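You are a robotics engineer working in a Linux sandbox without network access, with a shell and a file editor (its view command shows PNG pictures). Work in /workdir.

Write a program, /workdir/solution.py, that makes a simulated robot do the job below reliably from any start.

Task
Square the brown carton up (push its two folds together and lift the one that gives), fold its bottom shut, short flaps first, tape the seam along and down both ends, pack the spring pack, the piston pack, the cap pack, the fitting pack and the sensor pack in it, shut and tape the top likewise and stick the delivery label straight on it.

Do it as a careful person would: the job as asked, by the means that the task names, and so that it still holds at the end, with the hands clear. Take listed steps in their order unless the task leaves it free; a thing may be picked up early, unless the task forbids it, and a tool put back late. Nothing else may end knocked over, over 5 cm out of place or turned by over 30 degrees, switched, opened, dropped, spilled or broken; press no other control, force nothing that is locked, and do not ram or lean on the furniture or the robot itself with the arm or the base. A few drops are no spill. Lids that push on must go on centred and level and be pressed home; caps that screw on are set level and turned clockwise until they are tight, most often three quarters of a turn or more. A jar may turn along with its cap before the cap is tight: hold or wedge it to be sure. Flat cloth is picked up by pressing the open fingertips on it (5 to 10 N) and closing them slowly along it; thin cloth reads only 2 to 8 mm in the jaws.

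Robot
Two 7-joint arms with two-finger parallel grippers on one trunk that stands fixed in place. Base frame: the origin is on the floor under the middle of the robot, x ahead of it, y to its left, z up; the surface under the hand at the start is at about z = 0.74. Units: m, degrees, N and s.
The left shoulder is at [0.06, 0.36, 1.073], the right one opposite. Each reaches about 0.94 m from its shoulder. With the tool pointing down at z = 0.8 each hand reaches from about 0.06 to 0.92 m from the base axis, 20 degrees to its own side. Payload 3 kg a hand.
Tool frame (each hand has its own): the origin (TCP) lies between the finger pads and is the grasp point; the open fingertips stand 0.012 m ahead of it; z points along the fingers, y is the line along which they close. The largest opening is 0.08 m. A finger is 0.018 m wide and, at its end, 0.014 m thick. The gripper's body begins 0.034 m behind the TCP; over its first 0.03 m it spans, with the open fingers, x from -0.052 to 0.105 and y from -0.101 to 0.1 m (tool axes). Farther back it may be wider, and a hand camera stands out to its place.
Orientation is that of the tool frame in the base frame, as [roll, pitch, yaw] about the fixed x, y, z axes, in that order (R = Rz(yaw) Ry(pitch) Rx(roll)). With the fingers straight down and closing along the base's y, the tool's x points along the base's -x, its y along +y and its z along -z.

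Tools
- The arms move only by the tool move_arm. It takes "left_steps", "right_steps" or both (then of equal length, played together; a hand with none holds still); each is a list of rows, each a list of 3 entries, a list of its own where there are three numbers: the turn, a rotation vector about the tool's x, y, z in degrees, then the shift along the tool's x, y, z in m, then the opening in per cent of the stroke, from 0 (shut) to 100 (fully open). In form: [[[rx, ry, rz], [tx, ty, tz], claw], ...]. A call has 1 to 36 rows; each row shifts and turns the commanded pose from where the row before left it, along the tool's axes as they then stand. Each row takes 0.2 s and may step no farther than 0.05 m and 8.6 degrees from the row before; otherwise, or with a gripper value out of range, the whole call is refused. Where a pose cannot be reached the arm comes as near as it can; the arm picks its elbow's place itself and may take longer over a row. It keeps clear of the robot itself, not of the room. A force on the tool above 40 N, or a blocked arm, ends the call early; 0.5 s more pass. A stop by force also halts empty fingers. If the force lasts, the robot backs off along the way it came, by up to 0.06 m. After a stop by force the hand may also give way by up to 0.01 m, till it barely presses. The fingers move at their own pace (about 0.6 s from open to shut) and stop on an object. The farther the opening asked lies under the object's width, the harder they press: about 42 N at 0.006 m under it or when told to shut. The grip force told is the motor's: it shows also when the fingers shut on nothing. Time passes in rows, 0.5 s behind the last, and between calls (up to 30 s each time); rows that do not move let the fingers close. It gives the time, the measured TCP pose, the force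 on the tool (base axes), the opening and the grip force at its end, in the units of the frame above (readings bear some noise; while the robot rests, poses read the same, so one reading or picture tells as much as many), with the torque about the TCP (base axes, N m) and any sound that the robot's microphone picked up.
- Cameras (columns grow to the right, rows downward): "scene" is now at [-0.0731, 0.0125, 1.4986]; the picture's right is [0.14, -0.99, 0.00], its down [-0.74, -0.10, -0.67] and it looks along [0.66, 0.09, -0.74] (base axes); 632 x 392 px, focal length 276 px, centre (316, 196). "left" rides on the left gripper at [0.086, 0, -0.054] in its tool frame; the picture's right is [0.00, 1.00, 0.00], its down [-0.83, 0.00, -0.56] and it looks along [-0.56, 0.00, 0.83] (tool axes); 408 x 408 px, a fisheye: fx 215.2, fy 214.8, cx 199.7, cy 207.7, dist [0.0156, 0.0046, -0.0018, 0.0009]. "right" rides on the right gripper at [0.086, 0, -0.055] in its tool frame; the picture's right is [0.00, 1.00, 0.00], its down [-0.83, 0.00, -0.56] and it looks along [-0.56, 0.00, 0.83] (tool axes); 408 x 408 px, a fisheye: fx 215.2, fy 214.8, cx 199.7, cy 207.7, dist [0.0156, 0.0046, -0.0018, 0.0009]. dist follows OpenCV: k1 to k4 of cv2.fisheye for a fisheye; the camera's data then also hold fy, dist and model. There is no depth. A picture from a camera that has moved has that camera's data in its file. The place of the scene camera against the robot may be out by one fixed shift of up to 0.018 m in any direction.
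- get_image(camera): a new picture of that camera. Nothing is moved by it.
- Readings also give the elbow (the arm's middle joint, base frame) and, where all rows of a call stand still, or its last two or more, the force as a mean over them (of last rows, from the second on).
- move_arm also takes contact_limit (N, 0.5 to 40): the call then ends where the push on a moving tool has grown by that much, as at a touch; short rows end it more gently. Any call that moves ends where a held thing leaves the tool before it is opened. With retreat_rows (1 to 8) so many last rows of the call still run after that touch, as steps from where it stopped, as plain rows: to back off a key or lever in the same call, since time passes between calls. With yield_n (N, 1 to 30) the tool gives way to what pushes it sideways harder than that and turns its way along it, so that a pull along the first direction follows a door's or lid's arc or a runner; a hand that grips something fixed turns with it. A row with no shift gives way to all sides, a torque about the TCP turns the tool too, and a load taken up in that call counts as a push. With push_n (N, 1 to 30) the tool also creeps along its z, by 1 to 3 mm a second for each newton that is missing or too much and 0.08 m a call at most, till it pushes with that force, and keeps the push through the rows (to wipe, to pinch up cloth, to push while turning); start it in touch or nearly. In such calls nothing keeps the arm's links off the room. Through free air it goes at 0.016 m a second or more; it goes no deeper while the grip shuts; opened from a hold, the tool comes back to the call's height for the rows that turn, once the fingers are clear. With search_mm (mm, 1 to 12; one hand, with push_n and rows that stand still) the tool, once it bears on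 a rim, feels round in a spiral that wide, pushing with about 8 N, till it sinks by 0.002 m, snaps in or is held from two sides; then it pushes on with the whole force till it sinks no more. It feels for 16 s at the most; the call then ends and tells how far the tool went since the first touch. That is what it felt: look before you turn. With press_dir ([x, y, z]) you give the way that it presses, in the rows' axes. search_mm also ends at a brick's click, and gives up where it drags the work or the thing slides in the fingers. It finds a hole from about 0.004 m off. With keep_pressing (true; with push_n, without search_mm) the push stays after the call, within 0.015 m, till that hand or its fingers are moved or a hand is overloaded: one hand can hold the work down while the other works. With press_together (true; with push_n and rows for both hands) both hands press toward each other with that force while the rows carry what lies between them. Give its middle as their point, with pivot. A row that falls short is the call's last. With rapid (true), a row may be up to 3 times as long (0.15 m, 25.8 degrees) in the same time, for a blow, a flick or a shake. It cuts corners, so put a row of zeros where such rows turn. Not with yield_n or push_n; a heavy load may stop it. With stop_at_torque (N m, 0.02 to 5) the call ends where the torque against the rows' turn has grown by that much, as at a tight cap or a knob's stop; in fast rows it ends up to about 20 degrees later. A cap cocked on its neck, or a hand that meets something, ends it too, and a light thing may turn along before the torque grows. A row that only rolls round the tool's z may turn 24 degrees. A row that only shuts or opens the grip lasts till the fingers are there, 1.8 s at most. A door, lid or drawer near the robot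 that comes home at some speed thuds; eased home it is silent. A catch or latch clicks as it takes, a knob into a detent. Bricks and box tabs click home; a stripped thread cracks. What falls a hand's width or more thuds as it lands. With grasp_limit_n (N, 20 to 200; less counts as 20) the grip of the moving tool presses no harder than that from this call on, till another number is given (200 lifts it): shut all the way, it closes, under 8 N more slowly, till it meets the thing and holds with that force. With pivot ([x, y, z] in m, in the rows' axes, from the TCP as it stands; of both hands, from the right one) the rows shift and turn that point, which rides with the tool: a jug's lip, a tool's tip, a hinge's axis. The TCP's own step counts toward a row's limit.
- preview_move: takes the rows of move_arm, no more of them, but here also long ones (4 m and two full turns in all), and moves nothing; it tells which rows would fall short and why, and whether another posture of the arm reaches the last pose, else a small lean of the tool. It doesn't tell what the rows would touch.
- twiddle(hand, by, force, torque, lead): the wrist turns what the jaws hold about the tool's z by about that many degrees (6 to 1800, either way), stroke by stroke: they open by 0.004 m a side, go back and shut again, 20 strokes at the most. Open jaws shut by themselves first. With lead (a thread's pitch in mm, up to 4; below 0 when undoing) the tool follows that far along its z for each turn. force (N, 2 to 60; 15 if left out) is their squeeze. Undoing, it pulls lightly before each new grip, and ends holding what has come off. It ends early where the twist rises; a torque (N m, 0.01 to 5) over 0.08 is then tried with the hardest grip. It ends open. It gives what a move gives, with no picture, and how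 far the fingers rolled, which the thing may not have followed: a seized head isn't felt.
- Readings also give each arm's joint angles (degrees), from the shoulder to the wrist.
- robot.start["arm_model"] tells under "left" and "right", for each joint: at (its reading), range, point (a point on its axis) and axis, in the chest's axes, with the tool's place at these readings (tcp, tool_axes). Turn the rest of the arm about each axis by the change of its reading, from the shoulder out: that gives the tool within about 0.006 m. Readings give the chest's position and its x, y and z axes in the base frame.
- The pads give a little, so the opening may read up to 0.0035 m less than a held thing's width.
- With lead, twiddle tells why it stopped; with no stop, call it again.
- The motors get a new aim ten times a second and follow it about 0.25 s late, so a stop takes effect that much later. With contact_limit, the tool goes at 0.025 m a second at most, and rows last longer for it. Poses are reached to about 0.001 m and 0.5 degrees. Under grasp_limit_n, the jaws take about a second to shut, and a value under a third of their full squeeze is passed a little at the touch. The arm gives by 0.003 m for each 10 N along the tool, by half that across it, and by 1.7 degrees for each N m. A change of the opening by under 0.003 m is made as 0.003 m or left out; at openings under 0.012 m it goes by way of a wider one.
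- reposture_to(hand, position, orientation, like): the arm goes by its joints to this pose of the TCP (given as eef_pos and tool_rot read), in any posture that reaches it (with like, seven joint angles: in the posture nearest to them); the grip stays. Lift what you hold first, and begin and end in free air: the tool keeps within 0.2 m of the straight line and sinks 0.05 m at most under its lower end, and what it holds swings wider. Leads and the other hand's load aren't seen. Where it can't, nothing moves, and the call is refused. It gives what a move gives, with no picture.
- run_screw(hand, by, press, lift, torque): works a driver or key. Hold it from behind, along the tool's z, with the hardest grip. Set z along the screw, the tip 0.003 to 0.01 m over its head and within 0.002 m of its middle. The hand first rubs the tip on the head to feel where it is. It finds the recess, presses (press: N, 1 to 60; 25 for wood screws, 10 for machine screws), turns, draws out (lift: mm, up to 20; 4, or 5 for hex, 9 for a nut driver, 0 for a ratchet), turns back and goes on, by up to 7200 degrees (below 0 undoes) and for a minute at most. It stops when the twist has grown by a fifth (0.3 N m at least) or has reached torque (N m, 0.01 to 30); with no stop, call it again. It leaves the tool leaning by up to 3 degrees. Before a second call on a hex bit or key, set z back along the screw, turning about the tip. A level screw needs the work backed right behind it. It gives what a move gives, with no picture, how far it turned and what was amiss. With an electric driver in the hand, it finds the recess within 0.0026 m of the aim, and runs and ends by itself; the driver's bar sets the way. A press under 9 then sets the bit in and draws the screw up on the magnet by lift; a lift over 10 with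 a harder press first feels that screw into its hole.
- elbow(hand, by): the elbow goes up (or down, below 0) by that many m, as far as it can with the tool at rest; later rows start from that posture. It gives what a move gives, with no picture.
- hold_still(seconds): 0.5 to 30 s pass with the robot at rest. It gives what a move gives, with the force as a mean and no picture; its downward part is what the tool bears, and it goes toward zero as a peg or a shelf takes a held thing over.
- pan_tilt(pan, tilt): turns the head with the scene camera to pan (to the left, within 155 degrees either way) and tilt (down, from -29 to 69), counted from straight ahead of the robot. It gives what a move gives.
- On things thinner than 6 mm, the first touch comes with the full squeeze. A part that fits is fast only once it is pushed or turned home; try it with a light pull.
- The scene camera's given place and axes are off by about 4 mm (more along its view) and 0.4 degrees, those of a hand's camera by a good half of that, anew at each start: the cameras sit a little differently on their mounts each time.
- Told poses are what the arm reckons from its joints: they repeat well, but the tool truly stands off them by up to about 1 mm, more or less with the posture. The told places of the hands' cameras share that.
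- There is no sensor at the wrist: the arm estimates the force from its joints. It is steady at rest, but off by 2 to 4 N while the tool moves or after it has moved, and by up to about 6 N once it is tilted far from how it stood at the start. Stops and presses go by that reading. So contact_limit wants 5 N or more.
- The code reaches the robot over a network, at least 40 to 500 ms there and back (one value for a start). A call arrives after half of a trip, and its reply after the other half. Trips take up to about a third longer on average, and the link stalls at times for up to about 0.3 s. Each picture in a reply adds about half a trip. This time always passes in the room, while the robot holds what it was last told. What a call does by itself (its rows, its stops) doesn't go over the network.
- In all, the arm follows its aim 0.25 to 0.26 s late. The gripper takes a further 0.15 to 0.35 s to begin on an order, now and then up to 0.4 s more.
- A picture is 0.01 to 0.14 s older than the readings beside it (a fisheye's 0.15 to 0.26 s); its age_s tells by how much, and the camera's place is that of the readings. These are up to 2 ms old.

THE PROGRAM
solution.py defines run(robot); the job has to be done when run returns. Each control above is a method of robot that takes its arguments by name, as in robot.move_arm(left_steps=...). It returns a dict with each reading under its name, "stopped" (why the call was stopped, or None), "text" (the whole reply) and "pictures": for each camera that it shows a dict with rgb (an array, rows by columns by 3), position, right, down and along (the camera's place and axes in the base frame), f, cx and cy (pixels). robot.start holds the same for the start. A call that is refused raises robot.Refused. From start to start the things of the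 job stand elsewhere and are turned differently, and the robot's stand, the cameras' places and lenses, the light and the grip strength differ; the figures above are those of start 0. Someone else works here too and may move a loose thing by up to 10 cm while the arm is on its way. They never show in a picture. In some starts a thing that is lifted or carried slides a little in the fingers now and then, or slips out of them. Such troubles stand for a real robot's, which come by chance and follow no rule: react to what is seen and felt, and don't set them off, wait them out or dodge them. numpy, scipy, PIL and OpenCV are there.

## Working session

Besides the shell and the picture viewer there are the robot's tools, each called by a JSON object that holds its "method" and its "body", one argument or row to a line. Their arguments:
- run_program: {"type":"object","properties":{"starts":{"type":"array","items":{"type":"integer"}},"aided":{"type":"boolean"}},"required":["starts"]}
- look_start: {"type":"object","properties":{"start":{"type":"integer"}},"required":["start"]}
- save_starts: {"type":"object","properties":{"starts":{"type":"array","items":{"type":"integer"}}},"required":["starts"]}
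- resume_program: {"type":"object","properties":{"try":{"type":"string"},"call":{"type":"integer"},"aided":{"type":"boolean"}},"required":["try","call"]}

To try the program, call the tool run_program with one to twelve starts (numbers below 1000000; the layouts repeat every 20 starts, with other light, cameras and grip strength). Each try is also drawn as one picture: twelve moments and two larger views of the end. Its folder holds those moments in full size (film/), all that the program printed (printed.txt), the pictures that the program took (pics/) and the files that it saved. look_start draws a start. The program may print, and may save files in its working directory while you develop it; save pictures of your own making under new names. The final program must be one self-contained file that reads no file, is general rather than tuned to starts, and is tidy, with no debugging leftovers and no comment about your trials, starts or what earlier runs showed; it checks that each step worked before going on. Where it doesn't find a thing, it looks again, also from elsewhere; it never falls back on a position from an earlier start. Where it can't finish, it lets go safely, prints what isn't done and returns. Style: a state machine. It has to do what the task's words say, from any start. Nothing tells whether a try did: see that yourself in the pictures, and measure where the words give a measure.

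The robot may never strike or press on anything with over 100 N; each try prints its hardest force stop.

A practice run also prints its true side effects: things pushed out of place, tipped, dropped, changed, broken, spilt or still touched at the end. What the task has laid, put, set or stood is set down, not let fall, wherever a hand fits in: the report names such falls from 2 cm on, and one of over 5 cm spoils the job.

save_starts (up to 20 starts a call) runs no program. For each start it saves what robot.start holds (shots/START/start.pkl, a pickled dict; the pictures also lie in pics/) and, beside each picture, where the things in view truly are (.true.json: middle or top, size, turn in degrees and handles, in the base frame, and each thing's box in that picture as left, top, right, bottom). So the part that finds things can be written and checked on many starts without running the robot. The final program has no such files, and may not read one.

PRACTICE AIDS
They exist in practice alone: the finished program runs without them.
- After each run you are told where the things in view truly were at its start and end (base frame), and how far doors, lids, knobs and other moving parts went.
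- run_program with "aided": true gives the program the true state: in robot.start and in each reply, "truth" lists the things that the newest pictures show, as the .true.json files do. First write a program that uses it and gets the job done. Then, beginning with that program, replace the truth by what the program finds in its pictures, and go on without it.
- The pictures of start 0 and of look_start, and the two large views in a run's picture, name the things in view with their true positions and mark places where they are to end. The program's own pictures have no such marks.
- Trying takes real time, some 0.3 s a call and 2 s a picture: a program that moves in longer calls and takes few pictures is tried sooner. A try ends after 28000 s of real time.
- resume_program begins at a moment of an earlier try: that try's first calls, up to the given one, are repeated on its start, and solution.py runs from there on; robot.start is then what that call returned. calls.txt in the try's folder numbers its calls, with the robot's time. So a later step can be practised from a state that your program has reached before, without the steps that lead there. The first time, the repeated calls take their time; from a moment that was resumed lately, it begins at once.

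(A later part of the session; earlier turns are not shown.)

{"method": "run_program", "body": {
  "starts": [212,213,214,215,216,217,218,219,231,222,224,225],
  "aided": true
}}

```text
start 212: the program ran to its end; ended at 1224 s after 495 calls; force stops 0; side effects: none; picture: runs/088_start212/film.png
truly, at the start (base frame, m): brown carton middle [0.525, -0.09, 0.742], turned -90.0 degrees; spring pack middle [0.416, 0.124, 0.756], turned 85.0 degrees; brown carton inside top [0.48, -0.09, 0.823], turned -90.0 degrees; piston pack middle [0.615, 0.084, 0.755], turned 110.0 degrees; cap pack middle [0.471, 0.22, 0.761], turned 173.0 degrees; fitting pack middle [0.533, 0.123, 0.755], turned 111.0 degrees; sensor pack middle [0.446, 0.303, 0.758], turned -83.0 degrees; delivery label middle [0.615, 0.215, 0.815], turned -90.0 degrees; brown carton back top flap middle [0.616, -0.25, 0.751], turned to 0.0 degrees (shut 90.0, open 0.0); brown carton back wall middle [0.525, -0.25, 0.751], turned to 178.0 degrees (shut 90.0, open 0.0); brown carton front top flap middle [0.616, -0.09, 0.742], turned to 0.0 degrees (shut 90.0, open 0.0); brown carton left top flap middle [0.612, -0.05, 0.748], turned to 0.0 degrees (shut 90.0, open 0.0); carton leaflet middle [0.859, -0.17, 0.873], turned -90.0 degrees; label feeder middle [0.641, 0.215, 0.777], turned -90.0 degrees; brown carton left wall middle [0.525, -0.05, 0.748], turned to 2.0 degrees (shut 90.0, open 0.0); brown carton back bottom flap middle [0.434, -0.25, 0.751], turned to 0.0 degrees (shut 90.0, open 0.0)
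truly, at the end (base frame, m): brown carton middle [0.581, -0.262, 0.792], turned -180.0 degrees; delivery label middle [0.582, -0.217, 0.845], turned -89.0 degrees; red tape gun middle [0.544, -0.475, 0.769], turned 4.0 degrees; label feeder middle [0.641, 0.215, 0.777], turned -90.0 degrees; brown carton front top flap middle [0.581, -0.222, 0.843], turned to 90.1 degrees (shut 90.0, open 0.0); brown carton right top flap middle [0.499, -0.181, 0.839], turned to 89.8 degrees (shut 90.0, open 0.0); brown carton right wall middle [0.459, -0.181, 0.792], turned to 89.7 degrees (shut 90.0, open 0.0); brown carton back top flap middle [0.58, -0.139, 0.843], turned to 90.1 degrees (shut 90.0, open 0.0)
truly, parts that move: brown carton back top flap turns from 90 (shut) to 0 (open) degrees: 0 at the start, -88 to 90.3 on the way, 90.1 at the end; brown carton back wall turns from 90 (shut) to 0 (open) degrees: 178 at the start, 47.2 to 178 on the way, 90.3 at the end; brown carton front top flap turns from 90 (shut) to 0 (open) degrees: 0 at the start, -87.9 to 90.3 on the way, 90.1 at the end; brown carton left top flap turns from 90 (shut) to 0 (open) degrees: 0 at the start, -1.5 to 90.7 on the way, 89.8 at the end; brown carton left wall turns from 90 (shut) to 0 (open) degrees: 2 at the start, 2 to 132.8 on the way, 89.7 at the end; brown carton back bottom flap turns from 90 (shut) to 0 (open) degrees: 0 at the start, -90.1 to 90.3 on the way, 90 at the end; brown carton right top flap turns from 90 (shut) to 0 (open) degrees: -0 at the start, -0 to 90 on the way, 89.8 at the end; brown carton right wall turns from 90 (shut) to 0 (open) degrees: 2 at the start, 2 to 90.1 on the way, 89.7 at the end
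[391] Trouble in state tape: stopped in row 6 (right hand): the held thing left the tool; the commanded pose is now the measured one
[495] The job is done.
[495] real 2175 s

start 213: the program ran to its end; ended at 1074 s after 514 calls; force stops 0; side effects: none; picture: runs/088_start213/film.png
truly, at the start (base frame, m): brown carton middle [0.536, -0.172, 0.742], turned -85.0 degrees; spring pack middle [0.488, 0.286, 0.756], turned 34.0 degrees; brown carton inside top [0.492, -0.176, 0.823], turned -85.0 degrees; piston pack middle [0.543, 0.091, 0.755], turned 63.0 degrees; cap pack middle [0.629, 0.245, 0.761], turned 54.0 degrees; fitting pack middle [0.634, 0.141, 0.755], turned 30.0 degrees; sensor pack middle [0.735, 0.003, 0.758], turned -82.0 degrees; delivery label middle [0.75, 0.158, 0.815], turned -95.0 degrees; brown carton back top flap middle [0.643, -0.322, 0.751], turned to 0.0 degrees (shut 90.0, open 0.0); brown carton back wall middle [0.552, -0.331, 0.751], turned to 178.0 degrees (shut 90.0, open 0.0); brown carton front top flap middle [0.627, -0.163, 0.742], turned to 0.0 degrees (shut 90.0, open 0.0); label feeder middle [0.775, 0.155, 0.777], turned -95.0 degrees; brown carton left top flap middle [0.62, -0.124, 0.748], turned to 0.0 degrees (shut 90.0, open 0.0); brown carton back bottom flap middle [0.461, -0.34, 0.751], turned to 0.0 degrees (shut 90.0, open 0.0); brown carton left wall middle [0.532, -0.132, 0.748], turned to 2.0 degrees (shut 90.0, open 0.0); red tape gun middle [0.644, -0.528, 0.769], turned 5.0 degrees
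truly, at the end (base frame, m): brown carton middle [0.588, -0.261, 0.792], turned 180.0 degrees; delivery label middle [0.583, -0.213, 0.845], turned -90.0 degrees; red tape gun middle [0.649, -0.526, 0.769], turned 6.0 degrees; brown carton front top flap middle [0.588, -0.22, 0.843], turned to 90.1 degrees (shut 90.0, open 0.0); brown carton right top flap middle [0.503, -0.177, 0.839], turned to 89.8 degrees (shut 90.0, open 0.0); label feeder middle [0.775, 0.155, 0.777], turned -95.0 degrees; brown carton right wall middle [0.463, -0.179, 0.792], turned to 87.6 degrees (shut 90.0, open 0.0)
truly, parts that move: brown carton back top flap turns from 90 (shut) to 0 (open) degrees: 0 at the start, -87.3 to 90.3 on the way, 90.1 at the end; brown carton back wall turns from 90 (shut) to 0 (open) degrees: 178 at the start, 46.5 to 178 on the way, 92.4 at the end; brown carton front top flap turns from 90 (shut) to 0 (open) degrees: 0 at the start, -88.4 to 90.3 on the way, 90.1 at the end; brown carton left top flap turns from 90 (shut) to 0 (open) degrees: 0 at the start, -1.5 to 90.1 on the way, 89.8 at the end; brown carton back bottom flap turns from 90 (shut) to 0 (open) degrees: 0 at the start, -89.9 to 90.3 on the way, 90 at the end; brown carton left wall turns from 90 (shut) to 0 (open) degrees: 2 at the start, 2 to 133.5 on the way, 87.6 at the end; brown carton front bottom flap turns from 90 (shut) to 0 (open) degrees: 0 at the start, -90.1 to 90.3 on the way, 90 at the end; brown carton left bottom flap turns from 90 (shut) to 0 (open) degrees: 0 at the start, 0 to 93.7 on the way, 89.7 at the end
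[33] Trouble in state clear: stopped in row 4 (left hand): the held thing left the tool; the commanded pose is now the measured one
[313] Trouble in state pack: the fingers met something on their way to the fitting pack
[514] The job is done.
[514] real 2036 s

start 214: the program ran to its end; ended at 1062 s after 481 calls; force stops 0; side effects: none; picture: runs/088_start214/film.png
truly, at the start (base frame, m): brown carton middle [0.581, -0.228, 0.742], turned -94.0 degrees; spring pack middle [0.476, -0.022, 0.756], turned 32.0 degrees; brown carton inside top [0.537, -0.225, 0.823], turned -94.0 degrees; piston pack middle [0.487, 0.242, 0.755], turned -56.0 degrees; cap pack middle [0.542, 0.122, 0.761], turned -102.0 degrees; fitting pack middle [0.46, 0.095, 0.755], turned 150.0 degrees; sensor pack middle [0.643, -0.012, 0.758], turned 119.0 degrees; delivery label middle [0.672, 0.116, 0.815], turned -66.0 degrees; label feeder middle [0.696, 0.126, 0.777], turned -66.0 degrees; brown carton back wall middle [0.571, -0.388, 0.751], turned to 178.0 degrees (shut 90.0, open 0.0); brown carton back bottom flap middle [0.48, -0.382, 0.751], turned to 0.0 degrees (shut 90.0, open 0.0); brown carton back top flap middle [0.662, -0.394, 0.751], turned to 0.0 degrees (shut 90.0, open 0.0); brown carton front bottom flap middle [0.49, -0.222, 0.742], turned to 0.0 degrees (shut 90.0, open 0.0); brown carton left wall middle [0.584, -0.188, 0.748], turned to 2.0 degrees (shut 90.0, open 0.0); brown carton left bottom flap middle [0.497, -0.182, 0.748], turned to 0.0 degrees (shut 90.0, open 0.0); brown carton front top flap middle [0.672, -0.234, 0.742], turned to 0.0 degrees (shut 90.0, open 0.0)
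truly, at the end (base frame, m): brown carton middle [0.556, -0.322, 0.792], turned -180.0 degrees; delivery label middle [0.556, -0.277, 0.845], turned -91.0 degrees; brown carton front top flap middle [0.556, -0.281, 0.843], turned to 90.1 degrees (shut 90.0, open 0.0); red tape gun middle [0.598, -0.575, 0.769], turned 6.0 degrees; brown carton right top flap middle [0.473, -0.24, 0.839], turned to 89.8 degrees (shut 90.0, open 0.0); brown carton left top flap middle [0.636, -0.241, 0.839], turned to 89.8 degrees (shut 90.0, open 0.0); brown carton back top flap middle [0.553, -0.199, 0.843], turned to 90.1 degrees (shut 90.0, open 0.0); label feeder middle [0.696, 0.126, 0.777], turned -66.0 degrees; brown carton right wall middle [0.433, -0.24, 0.792], turned to 88.9 degrees (shut 90.0, open 0.0)
truly, parts that move: brown carton back wall turns from 90 (shut) to 0 (open) degrees: 178 at the start, 46.6 to 178 on the way, 91.1 at the end; brown carton back bottom flap turns from 90 (shut) to 0 (open) degrees: 0 at the start, -90.2 to 90.3 on the way, 90 at the end; brown carton back top flap turns from 90 (shut) to 0 (open) degrees: 0 at the start, -85.5 to 90.3 on the way, 90.1 at the end; brown carton front bottom flap turns from 90 (shut) to 0 (open) degrees: 0 at the start, -90.5 to 90.3 on the way, 90 at the end; brown carton left wall turns from 90 (shut) to 0 (open) degrees: 2 at the start, 2 to 133.4 on the way, 88.9 at the end; brown carton left bottom flap turns from 90 (shut) to 0 (open) degrees: 0 at the start, 0 to 93.8 on the way, 89.7 at the end; brown carton front top flap turns from 90 (shut) to 0 (open) degrees: 0 at the start, -86.7 to 90.3 on the way, 90.1 at the end; brown carton left top flap turns from 90 (shut) to 0 (open) degrees: 0 at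 the start, -2.1 to 90.1 on the way, 89.8 at the end
[481] The job is done.
[481] real 1998 s

start 215: the program ran to its end; ended at 1197 s after 554 calls; force stops 0; side effects: none; picture: runs/088_start215/film.png
truly, at the start (base frame, m): brown carton middle [0.675, -0.14, 0.742], turned -90.0 degrees; spring pack middle [0.569, 0.028, 0.756], turned 44.0 degrees; brown carton inside top [0.63, -0.14, 0.823], turned -90.0 degrees; piston pack middle [0.541, 0.226, 0.755], turned -91.0 degrees; cap pack middle [0.664, 0.148, 0.761], turned 85.0 degrees; fitting pack middle [0.655, 0.055, 0.755], turned -95.0 degrees; sensor pack middle [0.786, 0.032, 0.758], turned -8.0 degrees; delivery label middle [0.765, 0.165, 0.815], turned -90.0 degrees; brown carton back wall middle [0.675, -0.3, 0.751], turned to 178.0 degrees (shut 90.0, open 0.0); brown carton back bottom flap middle [0.584, -0.3, 0.751], turned to 0.0 degrees (shut 90.0, open 0.0); brown carton right bottom flap middle [0.587, -0.34, 0.745], turned to -0.0 degrees (shut 90.0, open 0.0); brown carton back top flap middle [0.766, -0.3, 0.751], turned to 0.0 degrees (shut 90.0, open 0.0); brown carton front bottom flap middle [0.584, -0.14, 0.742], turned to 0.0 degrees (shut 90.0, open 0.0); brown carton left wall middle [0.675, -0.1, 0.748], turned to 2.0 degrees (shut 90.0, open 0.0); brown carton left bottom flap middle [0.588, -0.1, 0.748], turned to 0.0 degrees (shut 90.0, open 0.0); brown carton front top flap middle [0.766, -0.14, 0.742], turned to 0.0 degrees (shut 90.0, open 0.0)
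truly, at the end (base frame, m): brown carton middle [0.593, -0.262, 0.792], turned -180.0 degrees; delivery label middle [0.592, -0.216, 0.845], turned -90.0 degrees; brown carton front top flap middle [0.593, -0.222, 0.843], turned to 90.1 degrees (shut 90.0, open 0.0); red tape gun middle [0.696, -0.526, 0.769], turned 5.0 degrees; brown carton right top flap middle [0.509, -0.179, 0.839], turned to 89.8 degrees (shut 90.0, open 0.0); brown carton right wall middle [0.468, -0.181, 0.792], turned to 87.8 degrees (shut 90.0, open 0.0); label feeder middle [0.791, 0.165, 0.777], turned -90.0 degrees
truly, parts that move: brown carton back wall turns from 90 (shut) to 0 (open) degrees: 178 at the start, 46.9 to 178 on the way, 92.2 at the end; brown carton back bottom flap turns from 90 (shut) to 0 (open) degrees: 0 at the start, -89.9 to 90.3 on the way, 90 at the end; brown carton right bottom flap turns from 90 (shut) to 0 (open) degrees: -0 at the start, -0.3 to 90.5 on the way, 89.7 at the end; brown carton back top flap turns from 90 (shut) to 0 (open) degrees: 0 at the start, -88 to 90.3 on the way, 90.1 at the end; brown carton front bottom flap turns from 90 (shut) to 0 (open) degrees: 0 at the start, -90.6 to 90.3 on the way, 90 at the end; brown carton left wall turns from 90 (shut) to 0 (open) degrees: 2 at the start, 2 to 133.1 on the way, 87.8 at the end; brown carton left bottom flap turns from 90 (shut) to 0 (open) degrees: 0 at the start, 0 to 91.4 on the way, 89.7 at the end; brown carton front top flap turns from 90 (shut) to 0 (open) degrees: 0 at the start, -88.1 to 90.3 on the way, 90.1 at the end
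[331] Trouble in state pack: stopped in row 8 (left hand): the held thing left the tool; the commanded pose is now the measured one
[554] The job is done.
[554] real 2179 s

start 216: the program ran to its end; ended at 1085 s after 530 calls; force stops 0; side effects: none; picture: runs/088_start216/film.png
truly, at the start (base frame, m): brown carton middle [0.623, -0.199, 0.742], turned -82.0 degrees; spring pack middle [0.589, 0.025, 0.756], turned 2.0 degrees; brown carton inside top [0.579, -0.205, 0.823], turned -82.0 degrees; piston pack middle [0.708, 0.142, 0.755], turned 37.0 degrees; cap pack middle [0.619, 0.263, 0.761], turned -165.0 degrees; fitting pack middle [0.836, -0.116, 0.755], turned -116.0 degrees; sensor pack middle [0.724, 0.033, 0.758], turned -91.0 degrees; delivery label middle [0.82, 0.114, 0.815], turned -78.0 degrees; brown carton front bottom flap middle [0.533, -0.212, 0.742], turned to 0.0 degrees (shut 90.0, open 0.0); brown carton left bottom flap middle [0.531, -0.172, 0.748], turned to 0.0 degrees (shut 90.0, open 0.0); brown carton back bottom flap middle [0.555, -0.37, 0.751], turned to 0.0 degrees (shut 90.0, open 0.0); brown carton left wall middle [0.618, -0.159, 0.748], turned to 2.0 degrees (shut 90.0, open 0.0); brown carton back wall middle [0.646, -0.358, 0.751], turned to 178.0 degrees (shut 90.0, open 0.0); brown carton left top flap middle [0.704, -0.147, 0.748], turned to 0.0 degrees (shut 90.0, open 0.0); label feeder middle [0.845, 0.119, 0.777], turned -78.0 degrees; brown carton front top flap middle [0.714, -0.186, 0.742], turned to 0.0 degrees (shut 90.0, open 0.0)
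truly, at the end (base frame, m): brown carton middle [0.596, -0.261, 0.792], turned -180.0 degrees; delivery label middle [0.593, -0.214, 0.845], turned -90.0 degrees; brown carton front top flap middle [0.595, -0.22, 0.843], turned to 90.1 degrees (shut 90.0, open 0.0); red tape gun middle [0.696, -0.572, 0.769], turned 6.0 degrees; brown carton right top flap middle [0.511, -0.178, 0.839], turned to 89.8 degrees (shut 90.0, open 0.0); brown carton right wall middle [0.47, -0.18, 0.792], turned to 87.6 degrees (shut 90.0, open 0.0)
truly, parts that move: brown carton front bottom flap turns from 90 (shut) to 0 (open) degrees: 0 at the start, -90.1 to 90.3 on the way, 90 at the end; brown carton left bottom flap turns from 90 (shut) to 0 (open) degrees: 0 at the start, 0 to 91.2 on the way, 89.7 at the end; brown carton back bottom flap turns from 90 (shut) to 0 (open) degrees: 0 at the start, -90.7 to 90.3 on the way, 90 at the end; brown carton left wall turns from 90 (shut) to 0 (open) degrees: 2 at the start, 2 to 133.1 on the way, 87.6 at the end; brown carton back wall turns from 90 (shut) to 0 (open) degrees: 178 at the start, 46.9 to 178 on the way, 92.4 at the end; brown carton left top flap turns from 90 (shut) to 0 (open) degrees: 0 at the start, -1.5 to 90.5 on the way, 89.8 at the end; brown carton front top flap turns from 90 (shut) to 0 (open) degrees: 0 at the start, -87.3 to 90.3 on the way, 90.1 at the end; brown carton back top flap turns from 90 (shut) to 0 (open) degrees: 0 at the start, -88.6 to 90.3 on the way, 90.1 at the end
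[530] The job is done.
[530] real 2061 s

start 217: the program ran to its end; ended at 1151 s after 563 calls; force stops 0; side effects: none; picture: runs/088_start217/film.png
truly, at the start (base frame, m): brown carton middle [0.626, -0.113, 0.742], turned -112.0 degrees; spring pack middle [0.553, 0.115, 0.756], turned -146.0 degrees; brown carton inside top [0.585, -0.096, 0.823], turned -112.0 degrees; piston pack middle [0.514, 0.322, 0.755], turned 40.0 degrees; cap pack middle [0.627, 0.252, 0.761], turned -104.0 degrees; fitting pack middle [0.663, 0.067, 0.755], turned 106.0 degrees; sensor pack middle [0.781, 0.076, 0.758], turned 60.0 degrees; delivery label middle [0.737, 0.193, 0.815], turned -73.0 degrees; label feeder middle [0.762, 0.201, 0.777], turned -73.0 degrees; brown carton back wall middle [0.566, -0.261, 0.751], turned to 178.0 degrees (shut 90.0, open 0.0); brown carton back bottom flap middle [0.481, -0.227, 0.751], turned to 0.0 degrees (shut 90.0, open 0.0); brown carton left wall middle [0.641, -0.076, 0.748], turned to 2.0 degrees (shut 90.0, open 0.0); brown carton front bottom flap middle [0.542, -0.079, 0.742], turned to 0.0 degrees (shut 90.0, open 0.0); brown carton back top flap middle [0.651, -0.295, 0.751], turned to 0.0 degrees (shut 90.0, open 0.0); brown carton left bottom flap middle [0.56, -0.043, 0.748], turned to 0.0 degrees (shut 90.0, open 0.0); brown carton front top flap middle [0.711, -0.147, 0.742], turned to 0.0 degrees (shut 90.0, open 0.0)
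truly, at the end (base frame, m): brown carton middle [0.584, -0.261, 0.792], turned 180.0 degrees; delivery label middle [0.578, -0.213, 0.845], turned -91.0 degrees; red tape gun middle [0.647, -0.476, 0.769], turned 5.0 degrees; brown carton front top flap middle [0.585, -0.22, 0.843], turned to 90.1 degrees (shut 90.0, open 0.0); brown carton right top flap middle [0.5, -0.177, 0.839], turned to 89.8 degrees (shut 90.0, open 0.0); label feeder middle [0.762, 0.201, 0.777], turned -73.0 degrees; brown carton right wall middle [0.46, -0.178, 0.792], turned to 87.6 degrees (shut 90.0, open 0.0)
truly, parts that move: brown carton back wall turns from 90 (shut) to 0 (open) degrees: 178 at the start, 46.6 to 178 on the way, 92.4 at the end; brown carton back bottom flap turns from 90 (shut) to 0 (open) degrees: 0 at the start, -89.4 to 90.3 on the way, 90 at the end; brown carton left wall turns from 90 (shut) to 0 (open) degrees: 2 at the start, 2 to 133.4 on the way, 87.6 at the end; brown carton front bottom flap turns from 90 (shut) to 0 (open) degrees: 0 at the start, -90.1 to 90.3 on the way, 90 at the end; brown carton back top flap turns from 90 (shut) to 0 (open) degrees: 0 at the start, -88.9 to 90.3 on the way, 90.1 at the end; brown carton left bottom flap turns from 90 (shut) to 0 (open) degrees: 0 at the start, 0 to 91.7 on the way, 89.7 at the end; brown carton front top flap turns from 90 (shut) to 0 (open) degrees: 0 at the start, -87 to 90.3 on the way, 90.1 at the end; brown carton left top flap turns from 90 (shut) to 0 (open) degrees: 0 at the start, -1.5 to 90.9 on the way, 89.8 at the end
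[388] Trouble in state pack: stopped in row 6 (left hand): the held thing left the tool; the commanded pose is now the measured one
[563] The job is done.
[563] real 2141 s

start 218: the program ran to its end; ended at 1067 s after 483 calls; force stops 0; side effects: none; picture: runs/088_start218/film.png
truly, at the start (base frame, m): brown carton middle [0.684, -0.089, 0.742], turned -99.0 degrees; spring pack middle [0.545, 0.115, 0.756], turned -105.0 degrees; brown carton inside top [0.64, -0.082, 0.823], turned -99.0 degrees; piston pack middle [0.555, 0.336, 0.755], turned -84.0 degrees; cap pack middle [0.63, 0.227, 0.761], turned 75.0 degrees; fitting pack middle [0.66, 0.124, 0.755], turned 7.0 degrees; sensor pack middle [0.751, 0.076, 0.758], turned 2.0 degrees; delivery label middle [0.743, 0.232, 0.815], turned -79.0 degrees; brown carton back wall middle [0.659, -0.247, 0.751], turned to 178.0 degrees (shut 90.0, open 0.0); brown carton back bottom flap middle [0.569, -0.233, 0.751], turned to 0.0 degrees (shut 90.0, open 0.0); brown carton back top flap middle [0.749, -0.262, 0.751], turned to 0.0 degrees (shut 90.0, open 0.0); brown carton front bottom flap middle [0.594, -0.075, 0.742], turned to 0.0 degrees (shut 90.0, open 0.0); brown carton left wall middle [0.69, -0.05, 0.748], turned to 2.0 degrees (shut 90.0, open 0.0); brown carton left bottom flap middle [0.604, -0.036, 0.748], turned to 0.0 degrees (shut 90.0, open 0.0); brown carton front top flap middle [0.774, -0.104, 0.742], turned to 0.0 degrees (shut 90.0, open 0.0); brown carton left top flap middle [0.777, -0.063, 0.748], turned to 0.0 degrees (shut 90.0, open 0.0)
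truly, at the end (base frame, m): brown carton middle [0.595, -0.262, 0.792], turned 180.0 degrees; delivery label middle [0.588, -0.218, 0.845], turned -91.0 degrees; brown carton front top flap middle [0.595, -0.221, 0.843], turned to 90.1 degrees (shut 90.0, open 0.0); red tape gun middle [0.695, -0.479, 0.769], turned 5.0 degrees; brown carton right top flap middle [0.511, -0.178, 0.839], turned to 89.8 degrees (shut 90.0, open 0.0); label feeder middle [0.769, 0.237, 0.777], turned -79.0 degrees; brown carton right wall middle [0.47, -0.179, 0.792], turned to 87.7 degrees (shut 90.0, open 0.0)
truly, parts that move: brown carton back wall turns from 90 (shut) to 0 (open) degrees: 178 at the start, 47 to 178 on the way, 92.3 at the end; brown carton back bottom flap turns from 90 (shut) to 0 (open) degrees: 0 at the start, -90.3 to 90.2 on the way, 90 at the end; brown carton back top flap turns from 90 (shut) to 0 (open) degrees: 0 at the start, -88.4 to 90.3 on the way, 90.1 at the end; brown carton front bottom flap turns from 90 (shut) to 0 (open) degrees: 0 at the start, -89.9 to 90.2 on the way, 90 at the end; brown carton left wall turns from 90 (shut) to 0 (open) degrees: 2 at the start, 2 to 133 on the way, 87.7 at the end; brown carton left bottom flap turns from 90 (shut) to 0 (open) degrees: 0 at the start, 0 to 91.6 on the way, 89.7 at the end; brown carton front top flap turns from 90 (shut) to 0 (open) degrees: 0 at the start, -88.1 to 90.3 on the way, 90.1 at the end; brown carton left top flap turns from 90 (shut) to 0 (open) degrees: 0 at the start, -1.5 to 90.2 on the way, 89.8 at the end
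[483] The job is done.
[483] real 1971 s

start 219: the program ran to its end; ended at 1010 s after 473 calls; force stops 0; side effects: none; picture: runs/088_start219/film.png
truly, at the start (base frame, m): brown carton middle [0.55, -0.222, 0.742], turned -81.0 degrees; spring pack middle [0.582, -0.014, 0.756], turned -178.0 degrees; brown carton inside top [0.506, -0.229, 0.823], turned -81.0 degrees; piston pack middle [0.514, 0.187, 0.755], turned -136.0 degrees; cap pack middle [0.613, 0.202, 0.761], turned -116.0 degrees; fitting pack middle [0.585, 0.057, 0.755], turned -94.0 degrees; sensor pack middle [0.715, -0.003, 0.758], turned -65.0 degrees; delivery label middle [0.762, 0.125, 0.815], turned -102.0 degrees; brown carton front bottom flap middle [0.459, -0.236, 0.742], turned to 0.0 degrees (shut 90.0, open 0.0); brown carton left bottom flap middle [0.457, -0.196, 0.748], turned to 0.0 degrees (shut 90.0, open 0.0); brown carton back bottom flap middle [0.484, -0.394, 0.751], turned to 0.0 degrees (shut 90.0, open 0.0); brown carton left wall middle [0.543, -0.183, 0.748], turned to 2.0 degrees (shut 90.0, open 0.0); brown carton back wall middle [0.574, -0.38, 0.751], turned to 178.0 degrees (shut 90.0, open 0.0); brown carton front top flap middle [0.64, -0.208, 0.742], turned to 0.0 degrees (shut 90.0, open 0.0); brown carton left top flap middle [0.63, -0.169, 0.748], turned to 0.0 degrees (shut 90.0, open 0.0); label feeder middle [0.787, 0.12, 0.777], turned -102.0 degrees
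truly, at the end (base frame, m): brown carton middle [0.588, -0.261, 0.792], turned -180.0 degrees; delivery label middle [0.581, -0.216, 0.845], turned -91.0 degrees; red tape gun middle [0.646, -0.572, 0.769], turned 6.0 degrees; brown carton front top flap middle [0.588, -0.22, 0.843], turned to 90.1 degrees (shut 90.0, open 0.0); brown carton right top flap middle [0.503, -0.178, 0.839], turned to 89.8 degrees (shut 90.0, open 0.0); brown carton right wall middle [0.463, -0.18, 0.792], turned to 87.6 degrees (shut 90.0, open 0.0)
truly, parts that move: brown carton front bottom flap turns from 90 (shut) to 0 (open) degrees: 0 at the start, -90.5 to 90.3 on the way, 90 at the end; brown carton left bottom flap turns from 90 (shut) to 0 (open) degrees: 0 at the start, 0 to 91.4 on the way, 89.7 at the end; brown carton back bottom flap turns from 90 (shut) to 0 (open) degrees: 0 at the start, -90.3 to 90.3 on the way, 90 at the end; brown carton left wall turns from 90 (shut) to 0 (open) degrees: 2 at the start, 2 to 133.1 on the way, 87.6 at the end; brown carton back wall turns from 90 (shut) to 0 (open) degrees: 178 at the start, 46.9 to 178 on the way, 92.4 at the end; brown carton front top flap turns from 90 (shut) to 0 (open) degrees: 0 at the start, -88.3 to 90.3 on the way, 90.1 at the end; brown carton left top flap turns from 90 (shut) to 0 (open) degrees: 0 at the start, -1.5 to 90.8 on the way, 89.8 at the end; brown carton back top flap turns from 90 (shut) to 0 (open) degrees: 0 at the start, -87.7 to 90.3 on the way, 90.1 at the end
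[473] The job is done.
[473] real 1910 s

start 231: the program ran to its end; ended at 1072 s after 509 calls; force stops 0; side effects: none; picture: runs/088_start231/film.png
truly, at the start (base frame, m): brown carton middle [0.645, -0.217, 0.742], turned -78.0 degrees; spring pack middle [0.521, -0.013, 0.756], turned 171.0 degrees; brown carton inside top [0.601, -0.226, 0.823], turned -78.0 degrees; piston pack middle [0.497, 0.163, 0.755], turned 98.0 degrees; cap pack middle [0.623, 0.024, 0.761], turned -65.0 degrees; fitting pack middle [0.819, -0.119, 0.755], turned -100.0 degrees; sensor pack middle [0.644, 0.116, 0.758], turned 93.0 degrees; delivery label middle [0.772, 0.035, 0.815], turned -90.0 degrees; brown carton back bottom flap middle [0.589, -0.392, 0.751], turned to 0.0 degrees (shut 90.0, open 0.0); brown carton front bottom flap middle [0.555, -0.236, 0.742], turned to 0.0 degrees (shut 90.0, open 0.0); brown carton left bottom flap middle [0.551, -0.195, 0.748], turned to 0.0 degrees (shut 90.0, open 0.0); brown carton back wall middle [0.678, -0.373, 0.751], turned to 178.0 degrees (shut 90.0, open 0.0); brown carton left wall middle [0.636, -0.177, 0.748], turned to 2.0 degrees (shut 90.0, open 0.0); label feeder middle [0.798, 0.035, 0.777], turned -90.0 degrees; brown carton back top flap middle [0.767, -0.354, 0.751], turned to 0.0 degrees (shut 90.0, open 0.0); brown carton front top flap middle [0.734, -0.197, 0.742], turned to 0.0 degrees (shut 90.0, open 0.0)
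truly, at the end (base frame, m): brown carton middle [0.589, -0.262, 0.792], turned -180.0 degrees; delivery label middle [0.583, -0.215, 0.845], turned -90.0 degrees; brown carton front top flap middle [0.589, -0.221, 0.843], turned to 90.1 degrees (shut 90.0, open 0.0); red tape gun middle [0.647, -0.628, 0.769], turned 6.0 degrees; brown carton right top flap middle [0.504, -0.179, 0.839], turned to 89.8 degrees (shut 90.0, open 0.0); brown carton right wall middle [0.464, -0.18, 0.792], turned to 87.8 degrees (shut 90.0, open 0.0)
truly, parts that move: brown carton back bottom flap turns from 90 (shut) to 0 (open) degrees: 0 at the start, -90.1 to 90.3 on the way, 90 at the end; brown carton front bottom flap turns from 90 (shut) to 0 (open) degrees: 0 at the start, -90.1 to 90.3 on the way, 90 at the end; brown carton left bottom flap turns from 90 (shut) to 0 (open) degrees: 0 at the start, 0 to 91.6 on the way, 89.7 at the end; brown carton back wall turns from 90 (shut) to 0 (open) degrees: 178 at the start, 46.8 to 178 on the way, 92.2 at the end; brown carton left wall turns from 90 (shut) to 0 (open) degrees: 2 at the start, 2 to 133.2 on the way, 87.8 at the end; brown carton back top flap turns from 90 (shut) to 0 (open) degrees: 0 at the start, -87.5 to 90.3 on the way, 90.1 at the end; brown carton front top flap turns from 90 (shut) to 0 (open) degrees: 0 at the start, -88.5 to 90.3 on the way, 90.1 at the end; brown carton left top flap turns from 90 (shut) to 0 (open) degrees: 0 at the start, -1.7 to 90.7 on the way, 89.8 at the end
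[509] The job is done.
[509] real 2028 s

start 222: the program ran to its end; ended at 1051 s after 490 calls; force stops 0; side effects: none; picture: runs/088_start222/film.png
truly, at the start (base frame, m): brown carton middle [0.615, -0.161, 0.742], turned -86.0 degrees; spring pack middle [0.501, -0.001, 0.756], turned -85.0 degrees; brown carton inside top [0.571, -0.163, 0.823], turned -86.0 degrees; piston pack middle [0.496, 0.17, 0.755], turned 104.0 degrees; cap pack middle [0.633, 0.18, 0.761], turned -95.0 degrees; fitting pack middle [0.62, 0.019, 0.755], turned 17.0 degrees; sensor pack middle [0.813, 0.016, 0.758], turned -169.0 degrees; delivery label middle [0.729, 0.196, 0.815], turned -90.0 degrees; brown carton front bottom flap middle [0.524, -0.166, 0.742], turned to 0.0 degrees (shut 90.0, open 0.0); brown carton back bottom flap middle [0.534, -0.326, 0.751], turned to 0.0 degrees (shut 90.0, open 0.0); brown carton left bottom flap middle [0.525, -0.126, 0.748], turned to 0.0 degrees (shut 90.0, open 0.0); brown carton back wall middle [0.625, -0.32, 0.751], turned to 178.0 degrees (shut 90.0, open 0.0); brown carton left wall middle [0.613, -0.12, 0.748], turned to 2.0 degrees (shut 90.0, open 0.0); label feeder middle [0.755, 0.196, 0.777], turned -90.0 degrees; brown carton front top flap middle [0.706, -0.155, 0.742], turned to 0.0 degrees (shut 90.0, open 0.0); brown carton back top flap middle [0.717, -0.314, 0.751], turned to 0.0 degrees (shut 90.0, open 0.0)
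truly, at the end (base frame, m): brown carton middle [0.583, -0.263, 0.792], turned -180.0 degrees; delivery label middle [0.583, -0.216, 0.845], turned -90.0 degrees; red tape gun middle [0.645, -0.526, 0.769], turned 5.0 degrees; brown carton front top flap middle [0.583, -0.222, 0.843], turned to 90.1 degrees (shut 90.0, open 0.0); brown carton right top flap middle [0.5, -0.18, 0.839], turned to 89.8 degrees (shut 90.0, open 0.0); label feeder middle [0.755, 0.196, 0.777], turned -90.0 degrees; brown carton right wall middle [0.459, -0.181, 0.792], turned to 88.7 degrees (shut 90.0, open 0.0); brown carton back top flap middle [0.579, -0.14, 0.843], turned to 90.1 degrees (shut 90.0, open 0.0)
truly, parts that move: brown carton front bottom flap turns from 90 (shut) to 0 (open) degrees: 0 at the start, -90.2 to 90.3 on the way, 90 at the end; brown carton back bottom flap turns from 90 (shut) to 0 (open) degrees: 0 at the start, -90 to 90.3 on the way, 90 at the end; brown carton left bottom flap turns from 90 (shut) to 0 (open) degrees: 0 at the start, -0.2 to 91.8 on the way, 89.7 at the end; brown carton back wall turns from 90 (shut) to 0 (open) degrees: 178 at the start, 46 to 178 on the way, 91.3 at the end; brown carton left wall turns from 90 (shut) to 0 (open) degrees: 2 at the start, 2 to 134 on the way, 88.7 at the end; brown carton front top flap turns from 90 (shut) to 0 (open) degrees: 0 at the start, -88 to 90.3 on the way, 90.1 at the end; brown carton back top flap turns from 90 (shut) to 0 (open) degrees: 0 at the start, -88.2 to 90.3 on the way, 90.1 at the end; brown carton left top flap turns from 90 (shut) to 0 (open) degrees: 0 at the start, -1.5 to 90.3 on the way, 89.8 at the end
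[490] The job is done.
[490] real 1962 s

start 224: the program ran to its end; ended at 1697 s after 637 calls; force stops 0; side effects: none; picture: runs/088_start224/film.png
truly, at the start (base frame, m): brown carton middle [0.626, -0.078, 0.742], turned -83.0 degrees; spring pack middle [0.544, 0.136, 0.756], turned -92.0 degrees; brown carton inside top [0.581, -0.084, 0.823], turned -83.0 degrees; piston pack middle [0.558, 0.247, 0.755], turned -7.0 degrees; cap pack middle [0.678, 0.334, 0.761], turned -5.0 degrees; fitting pack middle [0.667, 0.191, 0.755], turned 125.0 degrees; sensor pack middle [0.8, 0.081, 0.758], turned -12.0 degrees; delivery label middle [0.804, 0.301, 0.815], turned -105.0 degrees; label feeder middle [0.829, 0.294, 0.777], turned -105.0 degrees; brown carton back bottom flap middle [0.554, -0.248, 0.751], turned to 0.0 degrees (shut 90.0, open 0.0); brown carton back wall middle [0.645, -0.237, 0.751], turned to 178.0 degrees (shut 90.0, open 0.0); brown carton right bottom flap middle [0.563, -0.287, 0.745], turned to -0.0 degrees (shut 90.0, open 0.0); brown carton front bottom flap middle [0.535, -0.089, 0.742], turned to 0.0 degrees (shut 90.0, open 0.0); brown carton left bottom flap middle [0.534, -0.049, 0.748], turned to 0.0 degrees (shut 90.0, open 0.0); brown carton left wall middle [0.621, -0.039, 0.748], turned to 2.0 degrees (shut 90.0, open 0.0); brown carton back top flap middle [0.736, -0.226, 0.751], turned to 0.0 degrees (shut 90.0, open 0.0)
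truly, at the end (base frame, m): brown carton middle [0.635, -0.273, 0.792], turned -159.0 degrees; sensor pack middle [0.617, -0.204, 0.803], turned -69.0 degrees; delivery label middle [0.804, 0.301, 0.815], turned -105.0 degrees; brown carton left top flap middle [0.679, -0.17, 0.839], turned to 89.9 degrees (shut 90.0, open 0.0); brown carton front top flap middle [0.62, -0.235, 0.843], turned to 90.2 degrees (shut 90.0, open 0.0); brown carton back top flap middle [0.585, -0.16, 0.843], turned to 90.2 degrees (shut 90.0, open 0.0); brown carton right top flap middle [0.526, -0.225, 0.839], turned to 89.9 degrees (shut 90.0, open 0.0); brown carton left wall middle [0.717, -0.154, 0.792], turned to 87.7 degrees (shut 90.0, open 0.0); brown carton back wall middle [0.571, -0.122, 0.792], turned to 92.3 degrees (shut 90.0, open 0.0); red tape gun middle [0.7, -0.343, 0.813], turned -47.0 degrees; brown carton right wall middle [0.489, -0.24, 0.792], turned to 87.7 degrees (shut 90.0, open 0.0); carton leaflet middle [1.0, -0.045, 0.873], turned -83.0 degrees
truly, parts that move: brown carton back bottom flap turns from 90 (shut) to 0 (open) degrees: 0 at the start, -89.8 to 90.3 on the way, 90 at the end; brown carton back wall turns from 90 (shut) to 0 (open) degrees: 178 at the start, 47.1 to 178 on the way, 92.3 at the end; brown carton right bottom flap turns from 90 (shut) to 0 (open) degrees: -0 at the start, -0 to 91.7 on the way, 89.7 at the end; brown carton front bottom flap turns from 90 (shut) to 0 (open) degrees: 0 at the start, -90.8 to 90.3 on the way, 90 at the end; brown carton left bottom flap turns from 90 (shut) to 0 (open) degrees: 0 at the start, -0.2 to 92.7 on the way, 89.7 at the end; brown carton left wall turns from 90 (shut) to 0 (open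) degrees: 2 at the start, 2 to 132.9 on the way, 87.7 at the end; brown carton back top flap turns from 90 (shut) to 0 (open) degrees: 0 at the start, -88.1 to 90.3 on the way, 90.2 at the end; brown carton left top flap turns from 90 (shut) to 0 (open) degrees: 0 at the start, -2.3 to 90.5 on the way, 89.9 at the end
[148] Trouble in state tape: stopped in row 7 (right hand): the held thing left the tool; the commanded pose is now the measured one
[172] Trouble in state tape: stopped in row 10 (right hand): the held thing left the tool; the commanded pose is now the measured one
[467] Trouble in state tape: stopped in row 6 (right hand): the held thing left the tool; the commanded pose is now the measured one
[484] Trouble in state restore_gun: the tape gun was not found
[501] Trouble in state restore_gun: the tape gun was not found
[518] Trouble in state restore_gun: the tape gun was not found
[535] Trouble in state restore_gun: the tape gun was not found
[552] Trouble in state restore_gun: the tape gun was not found
[569] Trouble in state restore_gun: the tape gun was not found
[586] Trouble in state restore_gun: the tape gun was not found
[603] Trouble in state restore_gun: the tape gun was not found
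[620] Trouble in state restore_gun: the tape gun was not found
[637] HALT the tape gun was not found
[637] halted
[637] real 3065 s

start 225: the program ran to its end; ended at 495 s after 245 calls; force stops 0; side effects: none; picture: runs/088_start225/film.png
truly, at the start (base frame, m): brown carton middle [0.488, -0.217, 0.742], turned -75.0 degrees; spring pack middle [0.439, -0.04, 0.756], turned 156.0 degrees; brown carton inside top [0.445, -0.228, 0.823], turned -75.0 degrees; piston pack middle [0.486, 0.193, 0.755], turned 164.0 degrees; cap pack middle [0.749, -0.13, 0.761], turned -96.0 degrees; fitting pack middle [0.537, 0.084, 0.755], turned 114.0 degrees; sensor pack middle [0.696, -0.014, 0.758], turned 164.0 degrees; delivery label middle [0.674, 0.149, 0.815], turned -98.0 degrees; brown carton back wall middle [0.529, -0.372, 0.751], turned to 178.0 degrees (shut 90.0, open 0.0); brown carton back bottom flap middle [0.441, -0.395, 0.751], turned to 0.0 degrees (shut 90.0, open 0.0); brown carton back top flap middle [0.617, -0.348, 0.751], turned to 0.0 degrees (shut 90.0, open 0.0); label feeder middle [0.7, 0.145, 0.777], turned -98.0 degrees; red tape gun middle [0.594, -0.578, 0.769], turned 5.0 degrees; brown carton front bottom flap middle [0.4, -0.24, 0.742], turned to 0.0 degrees (shut 90.0, open 0.0); brown carton front top flap middle [0.576, -0.194, 0.742], turned to 0.0 degrees (shut 90.0, open 0.0); brown carton left wall middle [0.478, -0.178, 0.748], turned to 2.0 degrees (shut 90.0, open 0.0)
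truly, at the end (base frame, m): brown carton middle [0.552, -0.309, 0.871], turned 0.0 degrees; spring pack middle [0.44, 0.069, 0.756], turned -175.0 degrees; brown carton inside top [0.552, -0.227, 0.916], turned 0.0 degrees; piston pack middle [0.486, 0.193, 0.755], turned 164.0 degrees; cap pack middle [0.82, 0.231, 0.761], turned -96.0 degrees; fitting pack middle [0.542, 0.089, 0.755], turned 83.0 degrees; sensor pack middle [0.763, 0.008, 0.758], turned 74.0 degrees; delivery label middle [0.674, 0.149, 0.815], turned -98.0 degrees; brown carton front bottom flap middle [0.552, -0.338, 0.95], turned to -46.7 degrees (shut 90.0, open 0.0); brown carton left bottom flap middle [0.474, -0.229, 0.924], turned to 82.1 degrees (shut 90.0, open 0.0); brown carton right bottom flap middle [0.637, -0.226, 0.919], turned to 88.5 degrees (shut 90.0, open 0.0); red tape gun middle [0.594, -0.578, 0.769], turned 5.0 degrees; brown carton left wall middle [0.433, -0.227, 0.871], turned to 87.6 degrees (shut 90.0, open 0.0); brown carton back bottom flap middle [0.559, -0.168, 0.956], turned to 34.1 degrees (shut 90.0, open 0.0); brown carton front top flap middle [0.552, -0.308, 0.78], turned to 1.0 degrees (shut 90.0, open 0.0); brown carton right wall middle [0.677, -0.227, 0.871], turned to 87.6 degrees (shut 90.0, open 0.0)
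truly, parts that move: brown carton back wall turns from 90 (shut) to 0 (open) degrees: 178 at the start, 46.1 to 178 on the way, 92.4 at the end; brown carton back bottom flap turns from 90 (shut) to 0 (open) degrees: 0 at the start, -89.8 to 82.2 on the way, 34.1 at the end; brown carton back top flap turns from 90 (shut) to 0 (open) degrees: 0 at the start, -1.3 to 1.7 on the way, 1 at the end; brown carton front bottom flap turns from 90 (shut) to 0 (open) degrees: 0 at the start, -90.4 to 0.2 on the way, -46.7 at the end; brown carton front top flap turns from 90 (shut) to 0 (open) degrees: 0 at the start, 0 to 1.1 on the way, 1 at the end; brown carton left wall turns from 90 (shut) to 0 (open) degrees: 2 at the start, 2 to 133.9 on the way, 87.6 at the end; brown carton left top flap turns from 90 (shut) to 0 (open) degrees: 0 at the start, 0 to 0 on the way, 0 at the end; brown carton left bottom flap turns from 90 (shut) to 0 (open) degrees: 0 at the start, -0.6 to 91.5 on the way, 82.1 at the end
[91] Trouble in state clear: the fingers met something on their way to the sensor pack
[183] Trouble in state shut: the left flap got away
[201] Trouble in state splay: the jaws did not close on what they were to hold
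[213] Trouble in state splay: the jaws did not close on what they were to hold
[225] Trouble in state splay: the jaws did not close on what they were to hold
[237] Trouble in state splay: the jaws did not close on what they were to hold
[245] Not done: folding its bottom shut, taping its bottom, packing, folding its top shut, taping its top, sticking the label on
[245] real 919 s
```

```bash
cd /workdir
./lg 088_start225 150 215 | cut -c1-260
```

```text
# /workdir/runs/088_start225
 SEE carton (559,-220)y-0.8 (91.4,-42.7,-43.5,0.7,2.2) q0.76
==== crease (call 152, real 613 s)
153 310s go_both>travel:2052 L(500,260,1101) R(681,-221,1031)
154 311s press:2053 R(681,-221,1026)
155 313s press:2053 R(682,-221,1012) miss9/0 STOP row 1 (right hand): touch
156 314s press:2053 R(681,-222,1012)F(1,2,6) miss3/0 C=(559,-304,871)y0t90
157 319s :2056 R(607,-222,933)F(-1,2,5) C=(567,-308,871)y2t90 C_right_B=90 C_right_wall=88 C_back_wall=92 C_left_wall=88
158 322s :2059 R(625,-221,1022) C=(561,-308,871)y2t90 C_right_B=45
==== inspect (call 158, real 644 s)
159 325s go_both>travel:2035 L(474,-116,1140)F(1,1,-5) R(470,-323,1140)
 SEE carton (564,-225)y1.6 (86.8,-41.6,-43.6,1.4,47.5) q0.71
==== crease (call 162, real 660 s)
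163 333s go_both>travel:2052 L(500,260,1100)F(1,2,-5) R(443,-229,1031)
164 334s press:2053 R(443,-229,1025)
165 335s press:2053 R(444,-229,1012) miss9/1 STOP row 1 (right hand): touch
166 336s press:2053 R(442,-228,1012)F(2,0,7) miss3/0 C=(560,-304,872)y4t90 C_left_wall=84 C_back_wall=96
167 342s :2056 R(515,-227,932)F(-0,1,5) C=(549,-306,871)y0t90 C_left_B=91 C_left_wall=88 C_back_wall=92 C_front_B=-47
168 344s :2059 R(497,-227,1021) C=(551,-306,871)y0t90 C_left_B=45 C_left_wall=86 C_back_wall=94 C_right_wall=86
==== inspect (call 168, real 686 s)
169 348s go_both>travel:2035 L(474,-124,1140)F(2,2,-4) R(480,-331,1139)
 SEE carton (557,-225)y-0.1 (87.2,-42.0,-46.7,47.8,48.5) q0.74
==== shut (call 172, real 699 s)
173 358s travel:2071 L(512,-31,946)F(-1,3,-5) R(557,-209,1024) o0.0/29N
174 359s :2072 L(512,-80,946)F(0,5,-4) R(557,-208,974) o0.0/31N
175 362s :2073 R(557,-210,918)F(-1,2,8) miss4/0 o0.0/30N C_right_B=83 C_left_B=83
176 363s bear_down:2074 R(557,-209,916)F(-1,2,9) miss4/1 o0.0/30N
177 364s bear_down:2074 R(557,-209,913)F(-1,1,6) miss3/0 o0.0/30N C_back_wall=92 C_right_B=87 C_left_B=87 C_right_wall=88 C_left_wall=88
178 366s bear_down:2074 R(556,-209,910)F(-2,1,5) o0.0/30N C_right_B=89 C_left_B=89
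179 367s bear_down:2074 R(556,-209,908)F(-3,1,11) miss4/1 o0.0/30N C_left_B=91
180 372s :2075 L(512,-177,957)F(1,9,1) miss3/0 C=(552,-309,871)y0t90 C_back_B=61
181 374s :2076 R(556,-276,976)F(-0,4,-1) o0.0/30N C_left_B=87
182 375s :2077 L(512,-183,944)F(-0,4,3) miss4/0 C_back_B=82 C_left_B=89
!!!! Trouble in state shut: the left flap got away
184 376s release:1737 L(512,-162,962) R(556,-298,996) o0.0/30N C=(551,-305,871)y0t90 C_back_B=45 C_left_B=84 C_back_T=2
185 381s go>travel:1737 L(501,261,1100) C=(552,-308,871)y0t90 C_left_B=82 C_back_B=34
186 386s go>travel:1737 R(500,-501,1100)
187 387s go>travel:1737 L(501,260,1100)
==== inspect (call 187, real 754 s)
188 390s go_both>travel:2035 L(470,-121,1140)F(2,2,-4) R(469,-328,1140)
189 392s reposture_to ease>reposture:2035 L(470,-121,1140)F(2,2,-5)
 SEE carton (555,-229)y-0.4 (89.1,34.2,59.9,88.7,89.7) q0.72
==== splay (call 192, real 768 s)
193 398s go_both>travel:1999 L(468,-125,1140)F(2,2,-4) R(468,-333,1140)
194 400s reposture_to ease>reposture:1999 L(468,-125,1140)F(2,1,-4)
 SEE carton (555,-228)y-0.8 (89.6,34.7,60.4,83.2,89.2) q0.72
198 407s go_both>travel:1999 L(590,-147,1027) R(519,-310,1027)
199 410s lead_by_flaps:1999 L(591,-146,983)F(2,2,1) R(518,-309,982) C_back_B=42 C_left_B=84
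200 412s grip>jaws:1999 L(590,-146,983)F(4,0,-2) o0.0/31N R(518,-309,982) o0.0/28N C_back_B=34 C_left_B=82
!!!! Trouble in state splay: the jaws did not close on what they were to hold
202 413s release:1737 L(590,-146,1012) o0.0/31N R(518,-309,1012) o0.0/28N
203 416s go>travel:1737 L(500,260,1100)
204 419s go>travel:1737 R(499,-501,1100)
205 420s go>travel:1737 L(500,260,1100)
==== splay (call 205, real 809 s)
206 423s go_both>travel:1999 L(469,-123,1140) R(467,-330,1140)
 SEE carton (555,-229)y-0.6 (89.3,34.1,60.1,88.5,89.9) q0.72
210 431s go_both>travel:1999 L(591,-148,1027) R(519,-310,1026)
211 433s lead_by_flaps:1999 L(590,-148,983) R(518,-310,982) C_back_B=43 C_left_B=84
212 435s grip>jaws:1999 L(591,-148,982) o0.0/32N R(518,-310,981) o0.0/32N C_back_B=34 C_left_B=82
!!!! Trouble in state splay: the jaws did not close on what they were to hold
214 436s release:1737 L(591,-148,1012) o0.0/32N R(519,-310,1011) o0.0/31N
215 440s go>travel:1737 L(501,260,1099)
```

```bash
cd /workdir && ./lg 088_start224 455 486 | cut -c1-260; ls runs/088_start224/*trouble* runs/088_start225/*trouble*
```

```text
# /workdir/runs/088_start224
455 1035s roll:2236 R(654,-176,1043)F(2,3,14) miss5/1 o22.0/34N {'heard': 'rip, rip'} red_tape_gun=(677,-171,1004)y19t90 C_front_T=90
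456 1039s :2237 L(596,-134,872) red_tape_gun=(677,-171,1004)y17t89
457 1041s :2239 L(596,-133,860)F(-1,1,16) miss7/0
458 1049s roll:2240 R(397,-272,1022) miss2/0 o22.0/34N {'heard': 'rip, rip, rip, rip'} red_tape_gun=(434,-262,998)y20t90
459 1050s roll:2240 R(379,-279,1016) o22.0/34N red_tape_gun=(418,-268,995)y20t90
460 1053s roll:2241 R(301,-307,893) miss3/0 o22.0/34N red_tape_gun=(344,-295,904)y20t90
461 1056s roll:2242 R(311,-304,861)F(-8,-2,1) miss3/1 o22.0/34N {'heard': 'rip, rip'} C=(636,-274,792)y-159t90 sensor=(618,-204,803)y-69 red_tape_gun=(354,-292,872)y20t90
462 1060s roll:2243 R(369,-284,953) o22.0/34N red_tape_gun=(408,-272,932)y20t90
463 1062s :2245 R(418,-415,953) o22.0/34N {'heard': 'snap'} red_tape_gun=(457,-404,932)y20t90
464 1063s :2246 L(596,-134,902)
465 1067s return_gun:2247 R(677,-382,962) o22.0/34N red_tape_gun=(700,-377,923)y19t90
466 1069s return_gun>skim:2247 R(672,-402,950) miss165/77 o0.0/17N q(-68,62,69,95,-8,74,42) STOP row 6 (right hand): the held thing left the tool red_tape_gun=(700,-343,813)y-47t90
!!!! Trouble in state tape: row 6 (right hand): the held thing left the tool
468 1070s release:1737 L(590,-118,927) R(677,-424,968) o0.0/17N
469 1074s go>travel:1737 L(499,261,1101)
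470 1078s go>travel:1737 R(499,-500,1100)
471 1079s go>travel:1737 L(500,260,1100)
==== restore_gun (call 471, real 2003 s)
472 1081s go>travel:2174 R(659,-448,936)
 SEE gun None (1, False)
475 1087s go>travel:2174 R(629,-478,1097)
 SEE gun None (1, False)
478 1098s go>travel:2174 R(780,-419,1067)
 SEE gun None (1, False)
481 1113s go>travel:2174 R(688,-199,1107)
 SEE gun None (1, False)
!!!! Trouble in state restore_gun: the tape gun was not found
485 1128s release:1737 L(500,260,1100) R(688,-199,1107)
486 1129s go>travel:1737 L(500,260,1100)
runs/088_start224/f148_trouble.jpg
runs/088_start224/f172_trouble.jpg
runs/088_start224/f467_trouble.jpg
runs/088_start224/f484_trouble.jpg
runs/088_start224/f501_trouble.jpg
runs/088_start224/f518_trouble.jpg
runs/088_start224/f535_trouble.jpg
runs/088_start224/f552_trouble.jpg
runs/088_start224/f569_trouble.jpg
runs/088_start224/f586_trouble.jpg
runs/088_start224/f603_trouble.jpg
runs/088_start224/f620_trouble.jpg
runs/088_start224/f637_trouble.jpg
runs/088_start225/f091_trouble.jpg
runs/088_start225/f183_trouble.jpg
runs/088_start225/f201_trouble.jpg
runs/088_start225/f213_trouble.jpg
runs/088_start225/f225_trouble.jpg
runs/088_start225/f237_trouble.jpg
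```

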